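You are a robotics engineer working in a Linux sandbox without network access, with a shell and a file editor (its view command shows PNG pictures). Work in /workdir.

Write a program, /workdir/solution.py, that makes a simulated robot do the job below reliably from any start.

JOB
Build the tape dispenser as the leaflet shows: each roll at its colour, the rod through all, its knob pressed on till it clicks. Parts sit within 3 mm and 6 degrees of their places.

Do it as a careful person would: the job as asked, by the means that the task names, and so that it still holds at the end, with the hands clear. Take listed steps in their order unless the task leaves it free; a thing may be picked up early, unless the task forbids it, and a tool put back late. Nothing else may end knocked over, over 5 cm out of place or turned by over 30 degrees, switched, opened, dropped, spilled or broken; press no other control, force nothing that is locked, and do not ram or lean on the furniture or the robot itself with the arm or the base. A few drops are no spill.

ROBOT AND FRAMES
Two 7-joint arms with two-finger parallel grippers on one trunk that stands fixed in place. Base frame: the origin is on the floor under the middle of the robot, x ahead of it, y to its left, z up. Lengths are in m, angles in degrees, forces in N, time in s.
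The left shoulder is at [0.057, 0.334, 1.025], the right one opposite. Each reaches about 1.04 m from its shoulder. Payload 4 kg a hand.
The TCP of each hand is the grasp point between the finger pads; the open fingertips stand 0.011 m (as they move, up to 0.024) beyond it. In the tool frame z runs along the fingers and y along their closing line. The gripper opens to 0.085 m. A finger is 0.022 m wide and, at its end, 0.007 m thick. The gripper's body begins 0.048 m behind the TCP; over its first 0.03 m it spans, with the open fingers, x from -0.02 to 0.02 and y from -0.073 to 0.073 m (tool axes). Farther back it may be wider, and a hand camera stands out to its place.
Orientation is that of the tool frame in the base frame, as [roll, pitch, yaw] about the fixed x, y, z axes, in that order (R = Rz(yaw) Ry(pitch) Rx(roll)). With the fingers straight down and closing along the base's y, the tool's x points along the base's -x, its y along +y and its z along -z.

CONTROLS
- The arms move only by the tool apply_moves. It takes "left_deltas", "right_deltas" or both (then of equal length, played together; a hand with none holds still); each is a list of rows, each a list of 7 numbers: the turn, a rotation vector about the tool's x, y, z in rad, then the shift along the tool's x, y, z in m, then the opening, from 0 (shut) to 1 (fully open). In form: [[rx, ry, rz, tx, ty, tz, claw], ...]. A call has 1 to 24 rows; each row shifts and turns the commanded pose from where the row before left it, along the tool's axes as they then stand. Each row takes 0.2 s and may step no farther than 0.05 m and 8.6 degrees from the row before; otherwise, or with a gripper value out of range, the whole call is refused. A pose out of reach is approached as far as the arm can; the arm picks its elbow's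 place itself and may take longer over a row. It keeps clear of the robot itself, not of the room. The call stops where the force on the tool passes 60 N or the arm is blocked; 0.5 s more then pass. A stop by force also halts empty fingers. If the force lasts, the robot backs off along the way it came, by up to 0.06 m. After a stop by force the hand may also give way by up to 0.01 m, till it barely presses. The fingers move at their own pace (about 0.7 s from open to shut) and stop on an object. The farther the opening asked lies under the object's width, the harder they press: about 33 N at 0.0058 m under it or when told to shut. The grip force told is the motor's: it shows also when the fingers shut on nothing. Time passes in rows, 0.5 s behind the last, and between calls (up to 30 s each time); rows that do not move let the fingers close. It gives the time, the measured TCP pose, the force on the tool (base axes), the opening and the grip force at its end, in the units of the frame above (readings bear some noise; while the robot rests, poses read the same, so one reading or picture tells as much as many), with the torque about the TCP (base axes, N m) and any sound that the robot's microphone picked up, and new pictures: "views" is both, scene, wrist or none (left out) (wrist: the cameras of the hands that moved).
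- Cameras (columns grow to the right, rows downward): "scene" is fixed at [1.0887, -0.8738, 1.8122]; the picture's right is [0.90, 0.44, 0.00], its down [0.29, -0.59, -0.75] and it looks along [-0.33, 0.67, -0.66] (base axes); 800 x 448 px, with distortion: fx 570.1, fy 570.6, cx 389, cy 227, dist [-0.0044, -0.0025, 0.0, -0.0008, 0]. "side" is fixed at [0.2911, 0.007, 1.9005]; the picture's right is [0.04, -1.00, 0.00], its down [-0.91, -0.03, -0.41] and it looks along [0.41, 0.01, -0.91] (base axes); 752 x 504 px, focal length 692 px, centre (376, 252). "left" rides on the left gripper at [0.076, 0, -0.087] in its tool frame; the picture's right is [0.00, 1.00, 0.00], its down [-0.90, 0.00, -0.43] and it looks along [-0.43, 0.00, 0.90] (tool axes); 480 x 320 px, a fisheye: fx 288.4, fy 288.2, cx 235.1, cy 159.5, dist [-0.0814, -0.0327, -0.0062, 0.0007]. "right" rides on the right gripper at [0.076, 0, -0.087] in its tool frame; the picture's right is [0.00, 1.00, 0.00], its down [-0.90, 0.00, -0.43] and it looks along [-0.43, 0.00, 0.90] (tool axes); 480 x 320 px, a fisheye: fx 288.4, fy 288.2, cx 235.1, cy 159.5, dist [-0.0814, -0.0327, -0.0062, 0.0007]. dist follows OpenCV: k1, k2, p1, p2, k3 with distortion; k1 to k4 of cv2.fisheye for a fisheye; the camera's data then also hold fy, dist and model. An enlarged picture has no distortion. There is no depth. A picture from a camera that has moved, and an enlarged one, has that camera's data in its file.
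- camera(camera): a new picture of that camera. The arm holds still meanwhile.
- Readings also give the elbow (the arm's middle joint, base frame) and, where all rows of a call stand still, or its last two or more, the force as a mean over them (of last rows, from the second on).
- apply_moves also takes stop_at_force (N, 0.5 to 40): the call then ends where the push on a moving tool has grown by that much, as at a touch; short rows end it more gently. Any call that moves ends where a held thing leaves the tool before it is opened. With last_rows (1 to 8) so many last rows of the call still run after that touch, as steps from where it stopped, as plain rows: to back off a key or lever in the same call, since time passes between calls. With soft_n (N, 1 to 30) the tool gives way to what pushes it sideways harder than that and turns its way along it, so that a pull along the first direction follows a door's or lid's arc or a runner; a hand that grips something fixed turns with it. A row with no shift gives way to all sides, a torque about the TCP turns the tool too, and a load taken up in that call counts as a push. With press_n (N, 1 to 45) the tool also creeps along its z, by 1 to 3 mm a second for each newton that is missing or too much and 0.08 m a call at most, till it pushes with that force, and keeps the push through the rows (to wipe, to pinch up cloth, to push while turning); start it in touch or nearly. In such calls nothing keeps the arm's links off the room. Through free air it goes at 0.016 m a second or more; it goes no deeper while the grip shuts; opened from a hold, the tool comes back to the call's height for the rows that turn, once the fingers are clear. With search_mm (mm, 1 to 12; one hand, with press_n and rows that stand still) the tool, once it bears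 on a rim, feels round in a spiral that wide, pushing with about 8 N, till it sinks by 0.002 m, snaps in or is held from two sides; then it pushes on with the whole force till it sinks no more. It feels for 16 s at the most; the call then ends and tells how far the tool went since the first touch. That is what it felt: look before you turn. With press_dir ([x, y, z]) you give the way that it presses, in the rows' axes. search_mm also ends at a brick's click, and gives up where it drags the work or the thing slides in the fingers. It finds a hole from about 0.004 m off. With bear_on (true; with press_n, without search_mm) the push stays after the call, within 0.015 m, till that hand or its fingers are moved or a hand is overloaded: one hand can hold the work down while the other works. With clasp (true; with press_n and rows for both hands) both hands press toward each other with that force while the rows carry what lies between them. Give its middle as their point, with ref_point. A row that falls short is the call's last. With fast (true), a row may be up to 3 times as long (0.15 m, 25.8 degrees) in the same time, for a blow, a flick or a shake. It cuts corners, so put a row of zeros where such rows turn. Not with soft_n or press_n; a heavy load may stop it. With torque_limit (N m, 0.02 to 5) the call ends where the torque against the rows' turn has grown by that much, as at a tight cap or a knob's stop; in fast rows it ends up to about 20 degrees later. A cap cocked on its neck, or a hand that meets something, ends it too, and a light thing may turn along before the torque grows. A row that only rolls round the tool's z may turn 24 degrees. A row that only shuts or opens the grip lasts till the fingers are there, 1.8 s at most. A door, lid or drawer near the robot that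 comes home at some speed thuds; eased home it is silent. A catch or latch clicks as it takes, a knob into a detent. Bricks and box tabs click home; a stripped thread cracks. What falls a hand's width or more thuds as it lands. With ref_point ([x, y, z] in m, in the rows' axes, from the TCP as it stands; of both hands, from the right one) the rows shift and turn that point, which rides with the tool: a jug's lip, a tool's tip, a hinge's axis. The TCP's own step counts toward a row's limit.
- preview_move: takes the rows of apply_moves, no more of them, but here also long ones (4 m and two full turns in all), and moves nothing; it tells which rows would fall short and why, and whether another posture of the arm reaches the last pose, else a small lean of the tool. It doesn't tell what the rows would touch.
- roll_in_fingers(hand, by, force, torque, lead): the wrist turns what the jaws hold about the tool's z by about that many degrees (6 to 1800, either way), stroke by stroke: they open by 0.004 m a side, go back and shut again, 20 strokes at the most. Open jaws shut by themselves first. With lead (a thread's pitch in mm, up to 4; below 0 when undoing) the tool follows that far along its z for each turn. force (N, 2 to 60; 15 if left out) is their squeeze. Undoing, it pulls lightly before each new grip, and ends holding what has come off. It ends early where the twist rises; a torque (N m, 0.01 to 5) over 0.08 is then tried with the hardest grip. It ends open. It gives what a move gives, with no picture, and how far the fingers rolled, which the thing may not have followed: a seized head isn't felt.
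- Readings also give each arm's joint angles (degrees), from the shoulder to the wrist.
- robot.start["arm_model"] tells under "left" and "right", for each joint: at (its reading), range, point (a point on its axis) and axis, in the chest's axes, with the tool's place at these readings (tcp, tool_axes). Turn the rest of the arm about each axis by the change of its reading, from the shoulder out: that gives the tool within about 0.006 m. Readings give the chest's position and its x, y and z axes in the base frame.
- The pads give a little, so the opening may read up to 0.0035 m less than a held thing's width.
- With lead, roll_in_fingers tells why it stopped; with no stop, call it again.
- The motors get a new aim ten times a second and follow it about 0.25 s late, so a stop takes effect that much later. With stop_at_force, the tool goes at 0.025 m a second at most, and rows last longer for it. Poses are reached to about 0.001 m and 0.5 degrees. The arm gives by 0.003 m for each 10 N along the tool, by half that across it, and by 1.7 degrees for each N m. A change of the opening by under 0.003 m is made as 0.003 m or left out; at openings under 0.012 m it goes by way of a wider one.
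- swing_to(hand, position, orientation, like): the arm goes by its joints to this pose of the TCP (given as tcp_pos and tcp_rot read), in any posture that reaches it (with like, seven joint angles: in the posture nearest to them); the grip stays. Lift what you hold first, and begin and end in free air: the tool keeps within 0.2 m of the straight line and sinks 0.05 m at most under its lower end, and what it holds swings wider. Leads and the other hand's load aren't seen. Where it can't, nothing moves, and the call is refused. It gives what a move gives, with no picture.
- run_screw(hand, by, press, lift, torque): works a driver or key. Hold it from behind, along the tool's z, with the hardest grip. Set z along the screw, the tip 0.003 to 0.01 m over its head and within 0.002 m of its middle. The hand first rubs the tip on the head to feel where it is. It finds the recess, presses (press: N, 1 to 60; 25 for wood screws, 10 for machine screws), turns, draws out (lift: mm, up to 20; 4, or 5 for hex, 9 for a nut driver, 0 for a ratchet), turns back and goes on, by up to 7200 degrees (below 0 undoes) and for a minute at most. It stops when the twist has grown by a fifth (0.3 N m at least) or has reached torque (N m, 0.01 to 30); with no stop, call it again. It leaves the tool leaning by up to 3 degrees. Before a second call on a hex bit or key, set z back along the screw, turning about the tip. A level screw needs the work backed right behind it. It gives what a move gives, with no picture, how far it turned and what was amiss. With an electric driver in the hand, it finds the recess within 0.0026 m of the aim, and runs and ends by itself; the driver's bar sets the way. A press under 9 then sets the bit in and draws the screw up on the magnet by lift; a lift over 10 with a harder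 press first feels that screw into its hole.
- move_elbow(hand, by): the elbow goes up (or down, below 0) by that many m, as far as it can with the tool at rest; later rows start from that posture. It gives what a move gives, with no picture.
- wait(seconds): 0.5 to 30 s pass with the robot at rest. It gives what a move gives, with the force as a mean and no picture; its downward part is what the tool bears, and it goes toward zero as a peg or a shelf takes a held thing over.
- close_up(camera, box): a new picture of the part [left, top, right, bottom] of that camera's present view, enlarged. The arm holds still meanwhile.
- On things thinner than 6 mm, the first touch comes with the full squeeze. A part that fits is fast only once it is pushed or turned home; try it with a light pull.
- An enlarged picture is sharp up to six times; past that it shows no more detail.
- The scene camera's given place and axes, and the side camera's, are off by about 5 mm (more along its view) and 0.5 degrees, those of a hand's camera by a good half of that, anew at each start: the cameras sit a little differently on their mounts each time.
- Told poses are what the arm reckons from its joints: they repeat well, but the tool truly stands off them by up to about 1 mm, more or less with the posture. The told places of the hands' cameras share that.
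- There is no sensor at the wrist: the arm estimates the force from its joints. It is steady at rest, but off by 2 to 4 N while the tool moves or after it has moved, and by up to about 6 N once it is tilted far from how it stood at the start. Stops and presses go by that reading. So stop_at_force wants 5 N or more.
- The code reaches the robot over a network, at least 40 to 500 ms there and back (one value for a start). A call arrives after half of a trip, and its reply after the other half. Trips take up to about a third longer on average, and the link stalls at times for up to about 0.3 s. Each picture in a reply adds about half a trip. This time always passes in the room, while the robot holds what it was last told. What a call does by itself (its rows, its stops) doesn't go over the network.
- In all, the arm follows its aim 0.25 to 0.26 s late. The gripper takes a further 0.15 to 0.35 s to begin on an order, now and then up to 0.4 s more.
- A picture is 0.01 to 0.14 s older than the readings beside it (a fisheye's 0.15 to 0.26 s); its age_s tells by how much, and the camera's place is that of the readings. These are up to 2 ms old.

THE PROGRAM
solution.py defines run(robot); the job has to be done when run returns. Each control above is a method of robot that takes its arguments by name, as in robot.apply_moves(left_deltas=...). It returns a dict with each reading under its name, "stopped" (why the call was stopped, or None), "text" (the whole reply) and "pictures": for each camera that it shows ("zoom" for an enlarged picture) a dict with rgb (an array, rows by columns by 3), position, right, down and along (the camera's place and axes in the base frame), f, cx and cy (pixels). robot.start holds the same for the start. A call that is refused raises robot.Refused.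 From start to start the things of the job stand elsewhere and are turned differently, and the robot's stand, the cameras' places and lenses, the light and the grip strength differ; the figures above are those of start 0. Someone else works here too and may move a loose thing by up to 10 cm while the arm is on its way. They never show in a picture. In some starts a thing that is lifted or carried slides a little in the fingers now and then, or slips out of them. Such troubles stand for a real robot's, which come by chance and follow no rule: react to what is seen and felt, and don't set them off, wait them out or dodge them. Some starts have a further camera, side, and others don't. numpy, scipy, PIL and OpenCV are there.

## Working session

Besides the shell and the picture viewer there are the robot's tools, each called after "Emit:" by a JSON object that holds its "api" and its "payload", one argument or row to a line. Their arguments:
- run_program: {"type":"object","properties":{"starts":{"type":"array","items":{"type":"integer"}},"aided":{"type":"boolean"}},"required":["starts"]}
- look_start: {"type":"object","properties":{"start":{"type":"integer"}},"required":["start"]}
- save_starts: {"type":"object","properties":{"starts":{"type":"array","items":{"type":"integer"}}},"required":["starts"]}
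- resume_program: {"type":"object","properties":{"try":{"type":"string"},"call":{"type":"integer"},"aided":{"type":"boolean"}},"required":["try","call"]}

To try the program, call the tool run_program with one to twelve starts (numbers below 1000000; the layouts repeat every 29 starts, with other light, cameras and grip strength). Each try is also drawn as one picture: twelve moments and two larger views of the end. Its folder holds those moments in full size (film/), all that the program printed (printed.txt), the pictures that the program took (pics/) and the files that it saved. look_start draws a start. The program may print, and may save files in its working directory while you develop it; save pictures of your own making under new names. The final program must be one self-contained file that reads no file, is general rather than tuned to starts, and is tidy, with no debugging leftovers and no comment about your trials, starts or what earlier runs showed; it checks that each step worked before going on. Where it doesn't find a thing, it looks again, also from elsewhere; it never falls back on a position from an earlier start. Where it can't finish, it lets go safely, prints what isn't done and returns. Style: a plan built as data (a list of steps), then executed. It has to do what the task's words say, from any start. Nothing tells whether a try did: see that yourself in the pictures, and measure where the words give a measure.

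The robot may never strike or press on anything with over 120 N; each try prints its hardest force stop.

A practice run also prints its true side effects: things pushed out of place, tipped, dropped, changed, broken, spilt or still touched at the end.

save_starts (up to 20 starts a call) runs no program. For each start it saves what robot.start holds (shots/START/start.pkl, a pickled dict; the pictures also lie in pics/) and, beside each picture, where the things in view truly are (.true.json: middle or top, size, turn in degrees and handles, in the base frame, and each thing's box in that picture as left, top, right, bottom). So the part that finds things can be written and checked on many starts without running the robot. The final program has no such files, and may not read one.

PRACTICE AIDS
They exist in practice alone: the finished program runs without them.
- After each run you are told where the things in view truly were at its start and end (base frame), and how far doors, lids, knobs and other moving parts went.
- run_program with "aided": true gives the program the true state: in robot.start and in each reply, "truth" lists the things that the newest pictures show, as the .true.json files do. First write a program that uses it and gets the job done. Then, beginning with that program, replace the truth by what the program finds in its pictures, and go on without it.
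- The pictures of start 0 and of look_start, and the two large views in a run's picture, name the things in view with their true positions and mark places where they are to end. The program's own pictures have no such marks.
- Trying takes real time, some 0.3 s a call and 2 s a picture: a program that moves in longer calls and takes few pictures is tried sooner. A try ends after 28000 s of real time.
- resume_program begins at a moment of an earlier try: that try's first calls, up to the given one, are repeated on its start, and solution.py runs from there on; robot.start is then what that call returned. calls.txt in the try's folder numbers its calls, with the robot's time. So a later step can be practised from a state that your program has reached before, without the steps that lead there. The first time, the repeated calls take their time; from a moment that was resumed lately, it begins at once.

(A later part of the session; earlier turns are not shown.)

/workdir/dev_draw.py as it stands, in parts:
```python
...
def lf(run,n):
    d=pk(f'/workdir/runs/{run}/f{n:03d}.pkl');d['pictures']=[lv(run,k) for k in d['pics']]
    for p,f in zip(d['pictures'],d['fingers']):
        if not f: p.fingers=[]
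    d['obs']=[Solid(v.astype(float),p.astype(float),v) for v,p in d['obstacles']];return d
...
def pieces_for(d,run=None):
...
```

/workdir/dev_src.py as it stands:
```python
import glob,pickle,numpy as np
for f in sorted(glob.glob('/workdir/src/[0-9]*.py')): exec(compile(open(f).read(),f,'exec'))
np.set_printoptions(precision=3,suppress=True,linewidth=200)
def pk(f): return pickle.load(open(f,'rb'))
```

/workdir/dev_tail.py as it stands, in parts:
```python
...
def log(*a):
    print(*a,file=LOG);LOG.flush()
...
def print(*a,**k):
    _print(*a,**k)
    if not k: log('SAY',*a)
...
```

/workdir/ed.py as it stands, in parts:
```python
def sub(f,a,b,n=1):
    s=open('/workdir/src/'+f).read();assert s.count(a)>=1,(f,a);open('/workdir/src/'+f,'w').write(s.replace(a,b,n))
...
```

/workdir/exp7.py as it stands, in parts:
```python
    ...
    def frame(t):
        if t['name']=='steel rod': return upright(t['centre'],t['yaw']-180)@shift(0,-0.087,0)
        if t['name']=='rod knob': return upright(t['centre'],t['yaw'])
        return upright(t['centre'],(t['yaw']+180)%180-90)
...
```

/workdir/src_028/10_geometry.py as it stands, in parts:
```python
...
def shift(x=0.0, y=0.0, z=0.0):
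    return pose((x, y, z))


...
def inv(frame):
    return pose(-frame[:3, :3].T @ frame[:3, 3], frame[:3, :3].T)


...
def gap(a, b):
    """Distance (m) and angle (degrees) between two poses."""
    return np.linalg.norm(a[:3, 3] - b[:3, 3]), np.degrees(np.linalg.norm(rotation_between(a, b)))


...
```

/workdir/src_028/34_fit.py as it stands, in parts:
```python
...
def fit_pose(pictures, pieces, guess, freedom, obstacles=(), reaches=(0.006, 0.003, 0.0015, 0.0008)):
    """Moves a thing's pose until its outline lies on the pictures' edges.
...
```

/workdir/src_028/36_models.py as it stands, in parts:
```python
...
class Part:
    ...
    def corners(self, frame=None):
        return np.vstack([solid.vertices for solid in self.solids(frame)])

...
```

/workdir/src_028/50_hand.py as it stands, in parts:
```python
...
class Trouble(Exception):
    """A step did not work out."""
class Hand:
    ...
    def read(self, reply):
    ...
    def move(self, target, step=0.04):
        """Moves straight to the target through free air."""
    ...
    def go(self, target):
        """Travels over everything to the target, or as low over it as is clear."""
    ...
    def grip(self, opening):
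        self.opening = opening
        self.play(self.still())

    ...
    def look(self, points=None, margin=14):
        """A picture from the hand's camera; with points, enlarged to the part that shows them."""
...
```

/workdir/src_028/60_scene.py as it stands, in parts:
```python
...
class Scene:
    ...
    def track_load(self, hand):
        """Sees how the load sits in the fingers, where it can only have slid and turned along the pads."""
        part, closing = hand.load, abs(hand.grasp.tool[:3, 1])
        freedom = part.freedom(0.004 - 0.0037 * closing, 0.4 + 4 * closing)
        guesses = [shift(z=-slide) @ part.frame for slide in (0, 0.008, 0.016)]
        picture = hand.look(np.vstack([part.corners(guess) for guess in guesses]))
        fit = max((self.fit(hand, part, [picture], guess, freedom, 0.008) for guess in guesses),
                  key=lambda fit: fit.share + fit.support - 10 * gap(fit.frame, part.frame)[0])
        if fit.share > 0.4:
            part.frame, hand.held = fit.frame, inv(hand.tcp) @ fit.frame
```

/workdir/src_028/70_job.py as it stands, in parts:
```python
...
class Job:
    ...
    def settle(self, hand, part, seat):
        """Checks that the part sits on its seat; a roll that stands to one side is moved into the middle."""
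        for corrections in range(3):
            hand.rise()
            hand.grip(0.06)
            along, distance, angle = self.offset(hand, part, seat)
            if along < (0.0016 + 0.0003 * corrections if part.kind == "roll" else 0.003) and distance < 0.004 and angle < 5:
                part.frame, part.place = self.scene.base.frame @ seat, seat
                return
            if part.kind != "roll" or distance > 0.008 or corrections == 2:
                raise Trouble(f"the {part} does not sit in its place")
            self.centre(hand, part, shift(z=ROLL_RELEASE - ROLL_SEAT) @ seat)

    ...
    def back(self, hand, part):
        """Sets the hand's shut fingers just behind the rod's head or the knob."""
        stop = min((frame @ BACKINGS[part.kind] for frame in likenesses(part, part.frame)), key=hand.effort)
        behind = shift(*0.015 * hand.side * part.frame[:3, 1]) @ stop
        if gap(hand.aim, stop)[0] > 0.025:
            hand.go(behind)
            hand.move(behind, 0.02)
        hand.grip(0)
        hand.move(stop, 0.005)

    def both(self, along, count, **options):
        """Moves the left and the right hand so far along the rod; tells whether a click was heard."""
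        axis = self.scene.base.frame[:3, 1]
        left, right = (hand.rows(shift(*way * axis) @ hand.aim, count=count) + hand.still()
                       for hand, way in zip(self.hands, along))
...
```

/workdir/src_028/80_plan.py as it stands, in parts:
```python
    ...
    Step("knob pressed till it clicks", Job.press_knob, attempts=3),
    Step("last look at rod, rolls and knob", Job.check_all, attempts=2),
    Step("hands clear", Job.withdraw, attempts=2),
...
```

```bash
cd /workdir && cat > t_load.py <<'E'
from dev_draw import *
import sys,re
kinds=sys.argv[1].split(',')
def err(d,F):
    name=d['kind'];c=F[:3,3];ts=[t for t in d['pictures'][0].truth if t['name']==name]
    if not ts: return np.full(3,np.nan)
    t=min(ts,key=lambda t:np.linalg.norm(t['centre']-c));return (c-t['centre'])*1e3
for run in sorted(glob.glob('runs/'+sys.argv[2])):
    run=run[5:]
    try: L=open(f'runs/{run}/log.txt').read()
    except: continue
    seen=set()
    for n,v,k in re.findall(r' f(\d+) v\[(\d+)\] track_load (\w+)',L):
        if v in seen or k not in kinds: continue
        seen.add(v)
        try: d=lf(run,int(n))
        except FileNotFoundError: continue
        P=pieces_for(d);out=[]
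        for starts in ([(s,.008) for s in(0,.008,.016)],[(s,r) for s in(0,.008,.016) for r in(.008,.003)]):
            fits=[fit_pose(d['pictures'],P,shift(z=-s)@d['guess'],d['freedom'],d['obs'],(r,r/2,r/4,.0008)) for s,r in starts]
            f=max(fits,key=lambda f:f.share+f.support-10*gap(f.frame,d['guess'])[0])
            out.append(f'{f.share:.2f}/{f.support:.2f} gap {gap(f.frame,d["guess"])[0]*1e3:4.1f} err {err(d,f.frame).round(1)}')
        print(run,n,k,*out,sep=' | ',flush=True)
E
ls runs | tr '\n' ' '; time python t_load.py knob '0[12]*'
```

```text
003_start0 004_start0 005_start0 006_start1 006_start10 006_start2 006_start22 006_start4 006_start7 007_start0 008_start0 009_start0 010_start0 011_start0 012_start0 013_start1 013_start2 013_start3 013_start4 013_start5 013_start6 013_start7 013_start8 014_start2 015_start2 016_start2 017_start1 017_start4 017_start8 018_start8 019_start1 019_start8 019_start9 020_start9 021_start9 022_start10 022_start11 023_start10 023_start11 023_start12 024_start12 024_start13 024_start14 024_start15 024_start16 024_start17 024_start18 024_start9 025_start19 025_start20 025_start21 025_start22 025_start23 025_start24 026_start19 026_start22 026_start23 027_start25 027_start26 028_start25 028_start26 028_start27 028_start28 016_start2 | 80 | knob | 0.93/0.91 gap  1.5 err [ 0.1 -1.2 -0.5] | 0.93/0.91 gap  1.5 err [ 0.1 -1.2 -0.5]
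017_start4 | 91 | knob | 0.91/0.91 gap  1.0 err [ 0.3 -0.1 -0.5] | 0.91/0.91 gap  1.0 err [ 0.3 -0.1 -0.5]
019_start1 | 115 | knob | 0.95/0.93 gap  0.3 err [ 0.2 -0.5 -0.1] | 0.95/0.93 gap  0.3 err [ 0.2 -0.5 -0.1]
019_start8 | 113 | knob | 0.93/0.92 gap  0.5 err [-0.2 -1.  -0.8] | 0.93/0.92 gap  0.5 err [-0.2 -1.  -0.8]
019_start9 | 117 | knob | 0.93/0.84 gap  0.9 err [-0.1 -1.1 -1. ] | 0.93/0.84 gap  0.9 err [-0.1 -1.1 -1. ]
023_start10 | 97 | knob | 0.96/0.96 gap  1.8 err [0.5 2.  0.9] | 0.96/0.96 gap  1.8 err [0.5 2.  0.9]
023_start10 | 115 | knob | 0.96/0.96 gap  1.1 err [0.2 0.  0.3] | 0.96/0.96 gap  0.9 err [ 0.2 -0.2  0.1]
023_start10 | 128 | knob | 0.96/0.92 gap  1.0 err [-0.   0.3  0.9] | 0.96/0.92 gap  1.0 err [-0.   0.3  0.9]
023_start11 | 130 | knob | 1.00/1.00 gap  0.1 err [ 0.5 -0.6 -1.4] | 1.00/1.00 gap  0.1 err [ 0.5 -0.6 -1.4]
023_start11 | 182 | knob | 0.85/0.68 gap  3.8 err [-0.1  0.1 -0.2] | 0.90/0.78 gap  4.2 err [-0.1  0.4  0. ]
023_start11 | 195 | knob | 0.98/0.96 gap  2.1 err [-0.1 -0.7 -1.4] | 0.98/0.96 gap  2.1 err [-0.1 -0.7 -1.4]
023_start12 | 130 | knob | 0.91/0.90 gap  0.8 err [-0.4 -1.1  0.1] | 0.91/0.90 gap  0.8 err [-0.4 -1.1  0.1]
023_start12 | 168 | knob | 0.91/0.86 gap  1.5 err [-0.2 -1.7 -1. ] | 0.91/0.88 gap  1.4 err [-0.2 -1.6 -1. ]
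023_start12 | 187 | knob | 0.64/0.41 gap  6.5 err [-0.6  4.2  3.2] | 0.90/0.89 gap  2.6 err [ 0.  -1.1  0.1]
024_start12 | 115 | knob | 0.91/0.86 gap  1.0 err [-0.3 -1.5  0.1] | 0.91/0.86 gap  1.0 err [-0.3 -1.5  0.1]
024_start13 | 133 | knob | 1.00/1.00 gap  0.3 err [ 0.5 -0.5 -0.9] | 1.00/1.00 gap  0.3 err [ 0.5 -0.5 -0.9]
024_start14 | 115 | knob | 0.91/0.90 gap  1.7 err [ 0.2 -0.  -0.5] | 0.93/0.92 gap  1.6 err [ 0.2 -0.1 -0.6]
024_start14 | 119 | knob | 0.94/0.93 gap  0.2 err [ 0.2  0.5 -1.1] | 0.94/0.93 gap  0.4 err [ 0.2  0.9 -0.7]
024_start14 | 123 | knob | 0.94/0.94 gap  0.4 err [ 0.1  0.5 -0.4] | 0.94/0.94 gap  0.4 err [ 0.1  0.5 -0.4]
024_start14 | 181 | knob | 0.94/0.93 gap  1.2 err [-0.2 -1.3 -1.1] | 0.94/0.93 gap  1.2 err [-0.2 -1.3 -1.1]
024_start15 | 109 | knob | 0.96/0.95 gap  0.5 err [ 0.2 -1.1 -1.2] | 0.96/0.95 gap  0.5 err [ 0.2 -1.1 -1.2]
024_start16 | 107 | knob | 0.96/0.95 gap  0.8 err [ 0.9 -1.3 -1.4] | 0.96/0.95 gap  0.8 err [ 0.9 -1.3 -1.4]
024_start17 | 113 | knob | 0.95/0.93 gap  0.4 err [ 0.  -2.  -0.2] | 0.95/0.93 gap  0.4 err [ 0.  -2.  -0.2]
024_start18 | 108 | knob | 0.96/0.94 gap  1.4 err [-0.4 -1.  -2. ] | 0.96/0.94 gap  1.4 err [-0.4 -1.  -2. ]
024_start9 | 124 | knob | 0.85/0.84 gap  2.1 err [-0.2 -0.6 -0.8] | 0.93/0.90 gap  2.1 err [-0.2 -0.5 -0.8]
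025_start21 | 243 | knob | 0.98/0.95 gap  1.1 err [-0.1 -1.7 -0.9] | 0.98/0.95 gap  1.1 err [-0.1 -1.7 -0.9]
025_start24 | 250 | knob | 0.92/0.88 gap  2.1 err [ 0.1 -0.  -0.1] | 0.92/0.88 gap  2.1 err [ 0.1 -0.  -0.1]
026_start19 | 117 | knob | 0.79/0.69 gap  1.0 err [ 0.4 -1.  -0.5] | 0.86/0.77 gap  1.0 err [ 0.4 -1.2 -0.6]
026_start22 | 134 | knob | 0.93/0.93 gap  2.3 err [-0.3 -0.7 -1.8] | 0.93/0.93 gap  2.3 err [-0.3 -0.7 -1.8]
026_start23 | 118 | knob | 0.97/0.96 gap  1.0 err [-0.   0.1 -0.6] | 0.97/0.96 gap  1.0 err [-0.   0.1 -0.6]
027_start25 | 194 | knob | 0.95/0.94 gap  0.4 err [-0.9  1.2 -1.1] | 0.95/0.94 gap  0.3 err [-0.9  1.3 -1. ]
028_start25 | 118 | knob | 1.00/1.00 gap  0.8 err [0.4 1.1 0. ] | 1.00/1.00 gap  0.8 err [0.4 1.1 0. ]
028_start26 | 143 | knob | 0.96/0.95 gap  0.8 err [ 0.3 -0.6 -0.4] | 0.96/0.95 gap  0.8 err [ 0.3 -0.6 -0.4]
028_start27 | 116 | knob | 0.57/0.28 gap 13.0 err [-2.4 10.5  6. ] | 0.96/0.93 gap  0.7 err [-0.3 -1.1 -1. ]
028_start27 | 120 | knob | 0.54/0.36 gap  1.2 err [-2.5 11.4  7.3] | 0.57/0.36 gap  1.1 err [-2.4 11.4  7.3]
028_start27 | 124 | knob | 0.80/0.79 gap 16.4 err [ 0.5 -1.7 -2.6] | 0.80/0.79 gap 16.4 err [ 0.5 -1.7 -2.6]
028_start27 | 150 | knob | 0.96/0.96 gap  0.5 err [-0.2 -0.7 -0.9] | 0.98/0.97 gap  0.6 err [-0.2 -0.9 -1.1]
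028_start28 | 119 | knob | 0.90/0.87 gap  0.6 err [ 0.2 -1.5 -0.8] | 0.90/0.87 gap  0.6 err [ 0.2 -1.5 -0.8]
real	0m16.152s
user	0m16.040s
sys	0m0.100s
```

```bash
cd /workdir && time python t_load.py partition,roll '02[3-8]*' > tmp/load.txt; wc -l tmp/load.txt; awk -F'|' '$4!=$5' tmp/load.txt | python -c "
import sys,re,numpy as np
for l in sys.stdin:
    p=l.strip().split('|');e=[np.array(re.findall(r'-?\d+\.\d*|nan',x.split('err')[1]),float) for x in p[3:5]]
    if np.abs(e[0]-e[1]).max()>0.7 or np.abs(e[1]).max()>3.5: print(l.strip())
"
```

```text
284 tmp/load.txt
024_start12 | 60 | roll | 0.48/0.39 gap  5.4 err [1.2 1.6 7.4] | 0.64/0.54 gap  0.3 err [0.4 1.1 1.8]
024_start13 | 86 | roll | 0.16/0.06 gap  4.6 err [0.7 0.3 6.3] | 0.16/0.06 gap  4.6 err [0.7 0.3 6.3]
024_start14 | 60 | roll | 0.51/0.07 gap  1.4 err [0.3 1.1 0.7] | 0.56/0.08 gap  2.4 err [ 0.6  1.1 -0.2]
024_start16 | 74 | roll | 0.83/0.38 gap  0.3 err [0.7 0.1 0.7] | 0.95/0.84 gap  1.2 err [1.  0.1 1.7]
024_start17 | 64 | roll | 0.47/0.36 gap  7.3 err [1.9 0.6 8.3] | 0.47/0.36 gap  7.3 err [1.9 0.6 8.3]
025_start19 | 81 | roll | 0.59/0.51 gap  3.2 err [0.7 0.7 5.1] | 0.78/0.67 gap  1.3 err [0.1 0.4 0.7]
025_start24 | 109 | roll | 0.42/0.29 gap  3.4 err [ 0.9 -0.2  4. ] | 0.43/0.32 gap  3.5 err [0.9 0.  4.1]
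026_start19 | 59 | roll | 0.60/0.50 gap  3.3 err [ 0.9 -0.1  4.1] | 0.79/0.68 gap  0.5 err [ 0.4 -0.3  0.3]
026_start23 | 60 | roll | 0.44/0.33 gap  5.8 err [ 3.2  0.1 11.7] | 0.55/0.27 gap  5.6 err [-0.1  0.3  0.9]
027_start26 | 60 | roll | 0.48/0.34 gap  4.9 err [ 1.  -0.   4.9] | 0.48/0.34 gap  4.9 err [ 1.  -0.   4.9]
028_start26 | 85 | roll | 0.44/0.32 gap  1.0 err [ 2.  -0.   5.4] | 0.44/0.32 gap  1.0 err [ 2.  -0.   5.4]
028_start27 | 60 | roll | 0.59/0.50 gap  2.9 err [1.1 0.8 4.9] | 0.60/0.56 gap  2.8 err [1.1 0.6 4.8]
real	1m51.525s
user	1m49.359s
sys	0m0.434s
```

```bash
cd /workdir && python - <<'E'
from ed import *
sub('70_job.py','''        behind = shift(*0.015 * hand.side * part.frame[:3, 1]) @ stop
        if gap(hand.aim, stop)[0] > 0.025:
            hand.go(behind)
            hand.move(behind, 0.02)
        hand.grip(0)
        hand.move(stop, 0.005)
''','''        behind = shift(*0.015 * hand.side * part.frame[:3, 1]) @ stop
        if gap(hand.aim, stop)[0] > 0.025:
            hand.go(behind)
        if gap(hand.aim, stop)[0] > 0.025 or hand.width > 0.002:
            hand.move(behind, 0.02)
            hand.grip(0)
        if hand.width > 0.002:
            hand.grip(0.04)
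            raise Trouble(f"the {hand.name} hand's fingers have caught on something")
        hand.move(stop, 0.005)
''')
sub('60_scene.py','''        guesses = [shift(z=-slide) @ part.frame for slide in (0, 0.008, 0.016)]
        picture = hand.look(np.vstack([part.corners(guess) for guess in guesses]))
        fit = max((self.fit(hand, part, [picture], guess, freedom, 0.008) for guess in guesses),
                  key=lambda fit: fit.share + fit.support - 10 * gap(fit.frame, part.frame)[0])
''','''        guesses = [shift(z=-slide) @ hand.tcp @ inv(hand.grasp.tool) for slide in (0, 0.008, 0.016)]
        picture = hand.look(np.vstack([part.corners(guess) for guess in guesses]))
        fit = max((self.fit(hand, part, [picture], guess, freedom, reach) for guess in guesses for reach in (0.003, 0.008)),
                  key=lambda fit: fit.share + fit.support - 10 * gap(fit.frame, guesses[0])[0])
''')
sub('80_plan.py','Job.check_all, attempts=2','Job.check_all, attempts=3')
E
cat ed.py mk.sh; cat src/30_picture.py src/32_looks.py src/35_search.py src/36_models.py
```

```text
def sub(f,a,b,n=1):
    s=open('/workdir/src/'+f).read();assert s.count(a)>=1,(f,a);open('/workdir/src/'+f,'w').write(s.replace(a,b,n))
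def between(f,a,b,new):
    s=open('/workdir/src/'+f).read();i=s.index(a);j=s.index(b,i) if b else len(s);open('/workdir/src/'+f,'w').write(s[:i]+new+s[j:])
#!/bin/sh
cd /workdir; cat src/[0-9]*.py > solution.py; [ "$1" = final ] || cat dev_tail.py $1 >> solution.py; python -m py_compile solution.py && wc -l solution.py
# ---------------------------------------------------------------- pictures

class Picture:
    """A white-balanced picture with its camera's pose (x right, y down, z along) and lens."""

    def __init__(self, data, frame, white=(128, 128, 128), fingers=()):
        self.frame, self.eye, self.fingers = frame, frame[:3, 3], list(fingers)
        self.rgb = data["rgb"].astype(np.float32) / np.float32(white)
        self.size = np.array(self.rgb.shape[1::-1])
        self.focal = np.array([data["f"], data.get("fy", data["f"])])
        self.centre = np.array([data["cx"], data["cy"]]) - 0.5
        self.model, self.dist = data.get("model"), data.get("dist")

    def project(self, points):
        local = (np.asarray(points) - self.eye) @ self.frame[:3, :3]
        flat = local[..., :2] / np.maximum(local[..., 2:], 1e-4)
        if self.model == "fisheye":
            radius = np.maximum(np.linalg.norm(flat, axis=-1, keepdims=True), 1e-9)
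            angle = np.minimum(np.arctan(radius), 1.2)
            flat = flat * angle * np.polyval([*self.dist[::-1], 1], angle**2) / radius
        return flat * self.focal + self.centre

    def ground(self, pixels, heights):
        """Where the pixels' lines of sight come down to these heights."""
        flat = (pixels - self.centre) / self.focal
        if self.model == "fisheye":
            flat = cv2.fisheye.undistortPoints(flat[None], np.eye(3), np.array(self.dist))[0]
        sights = np.c_[flat, np.ones(len(flat))] @ self.frame[:3, :3].T
        return self.eye + sights * ((heights - self.eye[2]) / np.minimum(sights[:, 2], -1e-3))[:, None]

    def shows(self, pixels, margin=0):
        return np.all((pixels >= margin) & (pixels <= self.size - 1 - margin), axis=-1)

    def sees(self, points, obstacles):
        hidden = [solid.hides(points, self.eye) for solid in [*obstacles, *self.fingers]]
        return self.shows(self.project(points), 2) & ~np.any(hidden, axis=0)

    def colours(self, points):
        return sample(self.rgb, self.project(points))

    def pixels_per_metre(self, point):
        return self.focal[0] / np.linalg.norm(point - self.eye)


def sample(image, pixels):
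    grid = np.float32(pixels).reshape(-1, pixels.shape[-2], 2)
    values = cv2.remap(image, grid, None, cv2.INTER_LINEAR, borderMode=cv2.BORDER_REPLICATE)
    return values.reshape(pixels.shape[:-1] + image.shape[2:])


# ---------------------------------------------------------------- looks: how well colours suit a thing, from 0 to 1

def chroma(colours):
    logs = np.log(colours + 0.02)
    return np.stack([logs[..., 0] - logs[..., 1], logs[..., 2] - logs[..., 1]], axis=-1)


def table_white(rgb):
    """The colour of the grey table: the commonest tint of the picture."""
    colours = rgb[20:240:2, ::2].reshape(-1, 3).astype(np.float32)
    white = np.median(colours, axis=0)
    for width in (0.15, 0.1, 0.06, 0.04, 0.04):
        misses = np.linalg.norm(chroma(colours / white), axis=1)
        white = np.median(colours[misses <= max(width, np.percentile(misses, 5))], axis=0)
    return white


def tinted(tint, width):
    return lambda colours: np.clip(1.2 - 1.2 * np.linalg.norm(chroma(colours) - tint, axis=-1) / width, 0, 1)


def ramp(colours, none, full):
    return np.clip(np.log((colours.mean(-1) + 0.02) / none) / np.log(full / none), 0, 1)


def white_look(colours):
    return tinted((0.02, 0.02), 0.25)(colours) * ramp(colours, 0.45, 1.5)


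def black_look(colours):
    return np.maximum(tinted((0.02, 0.05), 0.27)(colours) * ramp(colours, 1.2, 0.33), ramp(colours, 0.32, 0.2))


def not_wood(colours):
    return 1 - BASE_LOOK(colours)


def mark_look(colour):
    return tinted(COLOURS[colour], 0.35 if colour == "white" else 0.65)


def edge_score(look, inside, outside):
    contrast = np.linalg.norm(outside - inside, axis=-1) / (inside.mean(-1) + outside.mean(-1) + 0.05)
    return np.maximum(look(inside) - look(outside), look(inside) * np.minimum(1.5 * contrast, 0.45))


BASE_LOOK = tinted((0.29, -0.5), 0.45)
PARTITION_LOOK = tinted((0.17, -0.32), 0.28)
HEAD_LOOK = tinted((0.31, -0.35), 0.35)
STEEL_ON_WOOD = tinted((0.0, 0.05), 0.35)
CORE_LOOK = tinted((0.27, -0.32), 0.35)
COLOURS = {"white": (0.02, 0.02), "red": (1.09, -0.04), "yellow": (0.17, -1.1),
           "green": (-0.53, -0.5), "blue": (-0.38, 0.58)}


# ---------------------------------------------------------------- searching pictures for a thing

RANDOM = np.random.default_rng(0)


def look_map(picture, look, covers):
    """Per pixel, the worth of having it inside a thing's outline and the cost of having it just outside."""
    values = np.float32(look(cv2.GaussianBlur(picture.rgb, (0, 0), 0.7)))
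    values[picture.rgb.max(-1) < 0.03] = 0
    covered = np.zeros(values.shape, np.uint8)
    for solid in [*covers, *picture.fingers]:
        pixels = np.clip(picture.project(solid.surface), -2000, 2000)
        hull = cv2.convexHull(np.int32(pixels.round()))
        cv2.fillConvexPoly(covered, hull, 1)
        cv2.polylines(covered, [hull], True, 1, 3)
    both = np.where(covered[..., None], np.float32([0.12, 0]), values[..., None])
    return np.pad(cv2.GaussianBlur(both, (0, 0), 0.8), ((1, 1), (1, 1), (0, 0)))


def rate(frames, solid, picture, worth):
    """For each pose, how much better the look suits the inside of the solid's outline than the outside."""
    points, first, second, stretches = solid.creases
    eyes = np.einsum("nji,nj->ni", frames[:, :3, :3], picture.eye - frames[:, :3, 3])
    facing = [eyes @ normals.T - (points * normals).sum(1) for normals in (first, second)]
    n, k = np.nonzero(facing[0] * facing[1] < 0)
    outward = unit(first[k] * abs(facing[1][n, k, None]) + second[k] * abs(facing[0][n, k, None]))
    inward = solid.vertices.mean(0) - points[k]
    rim = np.minimum(0.004 / np.linalg.norm(inward, axis=1, keepdims=True), 0.2)
    probes = points[k] + np.stack([0.003 * outward, rim * inward, 2 * rim * inward, 0.45 * inward])
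    pixels = picture.project(np.einsum("mij,pmj->pmi", frames[n, :3, :3], probes) + frames[n, :3, 3])
    columns, rows = np.moveaxis(np.clip(pixels + 1.5, 0, picture.size + 1).astype(int), -1, 0)
    gains = worth[rows[1:], columns[1:], 0].mean(0) - worth[rows[0], columns[0], 1]
    lengths = np.linalg.norm(np.cross(stretches[k], unit(eyes[n] - points[k])), axis=1)
    return np.bincount(n, lengths * gains, len(frames)) / (np.bincount(n, lengths, len(frames)) + 1e-9)


def best_apart(places, scores, distance, count):
    """Indices of the best places, no two of them nearer than the distance."""
    order, chosen = np.argsort(-scores), []
    while len(order) and len(chosen) < count:
        chosen.append(order[0])
        order = order[np.linalg.norm(places[order] - places[order[0]], axis=1) > distance]
    return np.array(chosen, int)


def first_guesses(part, picture, worth, region, tumbled):
    """Poses at those places in the region where the part's look stands out."""
    solid, count = part.pieces[0].solid, 16000 if tumbled else 5000
    blur = np.ptp(solid.vertices, axis=0).max() * picture.focal[0] / (picture.eye[2] - TABLE) / 2
    values = worth[1:-1, 1:-1, 1]
    rows, columns = np.indices(values.shape).reshape(2, -1)
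    pixels = np.c_[columns, rows].astype(float)
    weights = np.maximum(values - cv2.blur(values, (int(2 * blur) + 1,) * 2), 0).ravel().astype(float)**2 + 1e-9
    weights *= region(picture.ground(pixels, TABLE + 0.025)) + 1e-9
    pixels = pixels[RANDOM.choice(len(pixels), count, p=weights / weights.sum())]
    angles = RANDOM.uniform(-180, 180, (count, 3)) * (0, 0, 1)
    if tumbled:
        pixels += RANDOM.normal(0, blur / 2, pixels.shape) * (RANDOM.random((count, 1)) < 0.5)     # its middle may be a hole
        angles[:, :2] = RANDOM.uniform(-1, 1, (count, 2)) * (180, part.tumble)
        angles[::2, :2] = 90 * np.round(angles[::2, :2] / 90)
    frames = np.tile(np.eye(4), (count, 1, 1))
    frames[:, :3, :3] = Rotation.from_euler("yxz", angles, degrees=True).as_matrix()
    heights = np.full(count, TABLE + part.height)
    if tumbled:
        heights = TABLE - (frames[:, 2, :3] @ solid.vertices.T).min(1) + np.minimum(RANDOM.exponential(0.015, count), 0.065)
    frames[:, :3, 3] = picture.ground(pixels, heights)
    return frames


def anywhere(points):
    return np.all((points[:, :2] > WORK_AREA[0]) & (points[:, :2] < WORK_AREA[1]), axis=1)


def around(frames, radius):
    centres = np.array([frame[:2, 3] for frame in frames])
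    return lambda points: np.linalg.norm(points[:, None, :2] - centres, axis=2).min(1) < radius


def search(part, pictures, covers, region=anywhere, tumbled=False, count=1, apart=0.025):
    """The likeliest poses of the part with their scores, best first. Unless tumbled, it stands as it was laid out."""
    maps = [(piece.solid, picture, look_map(picture, piece.look, covers))
            for piece in part.pieces if piece.hides and piece.look for picture in pictures]
    corners = np.vstack([solid.vertices for solid, _, _ in maps])

    def scored(frames, maps=maps):
        sunk = np.maximum(TABLE - frames[:, 2, 3] - (frames[:, 2, :3] @ corners.T).min(1), 0)
        return np.mean([rate(frames, *entry) for entry in maps], axis=0) - 30 * sunk - ~region(frames[:, :3, 3])

    def best_of(trials):
        scores = scored(trials.reshape(-1, 4, 4)).reshape(trials.shape[:2])
        return trials[np.arange(len(trials)), scores.argmax(1)], scores.max(1)

    frames = first_guesses(part, *maps[0][1:], region, tumbled)
    scores = scored(frames, maps[:len(pictures)])
    frames = frames[best_apart(frames[:, :3, 3], scores, 0.004 if tumbled else 0.007, 24 + 6 * count)]
    spins = np.array([turn("z", yaw) for yaw in np.arange(0, 360, np.degrees(0.006 / abs(corners).max()))])
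    trials = spins @ frames[:, None]
    trials[..., 3] = frames[:, None, :, 3]
    frames, scores = best_of(trials)
    freedom = np.ones(6) if tumbled else np.array([1, 1, 0, 0, 0, 1])
    for size in np.geomspace(0.009, 0.0005, 20 if tumbled else 10):
        shape = (len(frames), 24, 6)
        steps = RANDOM.normal(size=shape) * RANDOM.integers(0, 2, shape) * size * freedom
        steps[:, 0] = 0
        moves = np.tile(np.eye(4), shape[:2] + (1, 1))
        moves[..., :3, 3] = steps[..., :3]
        spin = Rotation.from_rotvec(steps[..., 3:].reshape(-1, 3) / abs(corners).max())
        moves[..., :3, :3] = spin.as_matrix().reshape(shape[:2] + (3, 3))
        frames, scores = best_of(frames[:, None] @ moves)
    middles = frames[:, :3] @ np.r_[corners.mean(0), 1]
    return [(scores[i], frames[i]) for i in best_apart(middles, scores, apart, count)]


# ---------------------------------------------------------------- the parts

@dataclass(eq=False)
class Part:
    kind: str
    pieces: list
    height: float                   # of its origin over the table, as it is laid out
    round: bool = False             # about its y axis
    tumble: float = 180             # how far that axis may be from level after a fall
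    colour: str = ""
    details: list = ()              # more edges, which tell how it lies after a fall
    frame: np.ndarray = None
    doubtful: bool = True           # it has to be looked for
    hole: tuple = None              # middles of the opening that tells its two ways round apart, and its radius
    rest: np.ndarray = None         # its frame on its stand
    place: np.ndarray = None        # in the base's frame, once it is built in

    def __str__(self):
        return f"{self.colour} {self.kind}".strip()

    def solids(self, frame=None):
        return [piece.solid.at(self.frame if frame is None else frame) for piece in self.pieces if piece.hides]

    def corners(self, frame=None):
        return np.vstack([solid.vertices for solid in self.solids(frame)])

    def freedom(self, along, about):
        return (*np.broadcast_to(along, 3), *(np.broadcast_to(about, 3) * (1, not self.round, 1)))

    def suits(self, fit):
        return (fit.share > 0.4 and fit.count >= 15 and fit.support > {"base": 0.5, "rod": 0.04}.get(self.kind, 0.15)
                and self.corners(fit.frame)[:, 2].min() > TABLE - 0.005)


def base_pieces(colours=None):
    length, width, height = BASE_SIZE
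    looks = [mark_look(colour) for colour in colours] if colours else [not_wood] * len(CRADLES)
    return [Piece(box((length, width, height - 0.001), (0, 0, height / 2 + 0.0005)), BASE_LOOK)] + [
        Piece(box(MARK_SIZE, (MARK_X, y, height + 0.0005)), look, hides=False) for y, look in zip(CRADLES, looks)]


def partition_part():
    mouths = [(0, side * PARTITION_SIZE[1] / 2, HOLE_HEIGHT - PARTITION_SEAT) for side in (1, -1)]
    return Part("partition", [Piece(box(PARTITION_SIZE), PARTITION_LOOK)], 0.031, hole=(mouths, HOLE_RADIUS))


def roll_part(colour):
    faces = (-ROLL_WIDTH / 2, ROLL_WIDTH / 2)
    look = white_look if colour == "white" else mark_look(colour)
    pieces = [Piece(lathe(*((y, ROLL_RADIUS) for y in faces), sides=32), look)]
    details = [Piece(disc(y, radius, 32), inside, hides=False)
               for y in faces for radius, inside in ((ROLL_RADIUS, look), (CORE_RADIUS, CORE_LOOK))]
    return Part("roll", pieces, 0.032, round=True, colour=colour, details=details)


def rod_part(steel=white_look):
    head = lathe((-HEAD_HALF, 0.0085), (0.0025 - HEAD_HALF, 0.011), (HEAD_HALF - 0.0012, 0.011), (HEAD_HALF, 0.0098))
    shaft = lathe((0, ROD_RADIUS), (ROD_TIP - 0.0025, ROD_RADIUS), (ROD_TIP, 0.0015), sides=16)
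    pieces = [Piece(head, HEAD_LOOK), Piece(shaft, steel, wanted=lambda points: np.arange(len(points)) % 4 == 0)]
    return Part("rod", pieces, 0.018, round=True, tumble=8)       # the shiny shaft's outline counts for less


def knob_part():
    body = lathe((-KNOB_HALF, KNOB_RADIUS - 0.0002), (KNOB_HALF - 0.002, KNOB_RADIUS), (KNOB_HALF, 0.0088))
    return Part("knob", [Piece(body, black_look)], 0.015, round=True, hole=([(0, -KNOB_HALF, 0)], ROD_RADIUS))


def end_face(side):
    """What a hand sees of the outermost partition from that side, in the base's frame."""
    y = side * SLOTS[0]
    mouth = disc(y + side * PARTITION_SIZE[1] / 2, HOLE_RADIUS).at(shift(z=HOLE_HEIGHT))
    return [Piece(mouth, lambda colours: ramp(colours, 1.0, 0.15), hides=False),
            Piece(box(PARTITION_SIZE, (0, y, PARTITION_SEAT)), PARTITION_LOOK, hides=False,
                  wanted=lambda points: points[:, 2] > BASE_SIZE[2] + 0.002)]


def tray(row, width, offset, rim=0.011):
    """Floor and rims of the tray on which a row of parts stands, that far ahead of its middle."""
    frame = row @ shift(x=-offset)
    return [solid.at(frame) for solid in [box((0.2, width, 0.008))]
            + [box((0.005, width, 2 * rim), (x, 0, 0)) for x in (-0.098, 0.098)]
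            + [box((0.2, 0.005, 2 * rim), (0, y, 0)) for y in (0.002 - width / 2, width / 2 - 0.002)]]


def on_table(frame):
    return upright((*frame[:2, 3], TABLE), heading(frame))


def row_frame(parts):
    places = np.array([part.frame[:2, 3] for part in parts])
    return upright((*places.mean(0), TABLE), -np.degrees(np.arctan(np.polyfit(*places.T[::-1], 1)[0])))


def partition_stand(partitions):
    row = row_frame(partitions)
    return tray(row, 0.26, 0.035) + [box((0.052, 0.013, 0.032), (0, 0.038 * (i - 2.5), 0)).at(row) for i in range(6)]


def roll_stand(rolls):
    row = row_frame(rolls)
    return tray(row, 0.27, 0.039) + [box((0.004, 0.226, 0.024), (x, 0, 0)).at(row) for x in (-0.0205, 0.0205)]


def rod_stand(rod):
    forks = [(0, 0.024, 0.014), (-0.008, 0.008, 0.019), (0.008, 0.008, 0.019)]
    return [box((width, 0.008, 2 * height), (x, y, 0)).at(on_table(rod.frame))
            for x, width, height in forks for y in (0.047, 0.157)]


def knob_stand(knob):
    return [box((0.023, 0.03, 0.016)).at(on_table(knob.frame))]


# ---------------------------------------------------------------- the gripper, in the tool frame

def fingertip(width):
    """How far the fingers reach beyond the TCP at this opening."""
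    return 0.011 + 0.057 * (np.sqrt(1 - (width / 0.114 - 0.095)**2) - 0.759)


def pad_dip(degrees):
    """How far a leaning pad's rounded corner lies under the middle of its tip."""
    return 0.006 * np.sin(np.radians(abs(degrees))) + 0.005 * (1 - np.cos(np.radians(degrees)))


def pad(face, tip):
    arc = np.linspace(0, np.pi / 2, 6)
    corner = np.c_[0.006 + 0.005 * np.cos(arc), tip - 0.005 + 0.005 * np.sin(arc)]
    profile = np.vstack([corner, corner * (-1, 1), [(0.011, tip - PAD_LENGTH), (-0.011, tip - PAD_LENGTH)]])
    return Solid(np.vstack([np.insert(profile, 1, face + np.sign(face) * depth, axis=1) for depth in (0, 0.0066)]))


@functools.cache
def gripper(millimetres):
    """At this opening: the two pads, then the rest of the fingers, the body and the camera."""
    tip, half = fingertip(millimetres / 1000), millimetres / 2000 + 0.0001
    back = [(0.007, half + 0.006, tip - 0.008), (0.007, half + 0.011, tip - 0.008), (0.008, half + 0.014, tip - 0.02),
            (0.008, half + 0.006, tip - 0.04), (0.008, half + 0.017, tip - 0.04)]
    links = [(0.0135, half + 0.001, tip - 0.039), (0.0135, half + 0.017, tip - 0.039), (0.0135, half + 0.032, tip - 0.046),
             (0.02, half / 4 + 0.004, -0.05), (0.02, 0.062 + half / 4, -0.05)]
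    return ([pad(side * half, tip) for side in (1, -1)]
            + [Solid(np.vstack([np.array(corners) * (x, side, 1) for x in (1, -1)]))
               for corners in (back, links) for side in (1, -1)]
            + [box((0.04, 0.124 + half / 2, 0.03), (0, 0, -0.064)), box((0.084, 0.094, 0.14), (0, 0, -0.148)),
               box((0.06, 0.06, 0.05), (0.072, 0, -0.105))])


def gripper_at(tool, width):
    return [solid.at(tool) for solid in gripper(round(width * 1000))]


def pad_pieces(width):
    """The outlines of the fully open pads, where they stand against the background."""
    face, tip = width / 2 + 0.0001, 0.011

    def against_background(points):
        x, y, z = points.T
        inner = (x < 0.005) & (abs(y) < face + 0.0015) & ((z > tip - PAD_LENGTH + 0.001) | (x < -0.0108))
        return inner | (z > tip - 0.009)

    return [Piece(pad(side * face, tip), lambda colours: ramp(colours, 1.3, 0.25), wanted=against_background)
            for side in (1, -1)]
```

```bash
cd /workdir && python - <<'E'
from ed import *
sub('70_job.py','and distance < 0.004 and angle < 5:','and distance < 0.005 and angle < 5:')
E
./mk.sh; cat score.py; df -h . | tail -1
```

```text
1783 solution.py
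from dev_draw import *
import sys
def score(truth):
    B=[tframe(t) for t in truth if t['name']=='dispenser base'][0];o={'partition':[],'satin roll':[],'steel rod':[],'rod knob':[]}
    for t in truth:
        if t['name'] in o:
            p=apply(inv(B),t['centre']);k=t['name']
            ref={'partition':[(0,y,PARTITION_SEAT) for y in SLOTS],'satin roll':[(0,y,ROLL_SEAT) for y in CRADLES],'steel rod':[(0,ROD_HOME+.097,ROD_REST)],'rod knob':[(0,ROD_HOME+KNOB_ON_ROD,ROD_REST)]}[k]
            d=min((p-r for r in np.array(ref)),key=np.linalg.norm)*1e3;o[k].append(d)
    return ' | '.join(f"{k.split()[-1]} "+(' '.join(f'{d[1]:.1f}' for d in v) if k=='satin roll' else '')+f' max{max(v,key=np.linalg.norm).round(1).tolist()}' for k,v in o.items() if v)
if __name__=='__main__':
  for run in sys.argv[1:]:
    print(run,score(pk(sorted(glob.glob(f'runs/{run}/v*.pkl'))[-1])['truth']))
/dev/vda        252G  5.6G   76G   7% /
```

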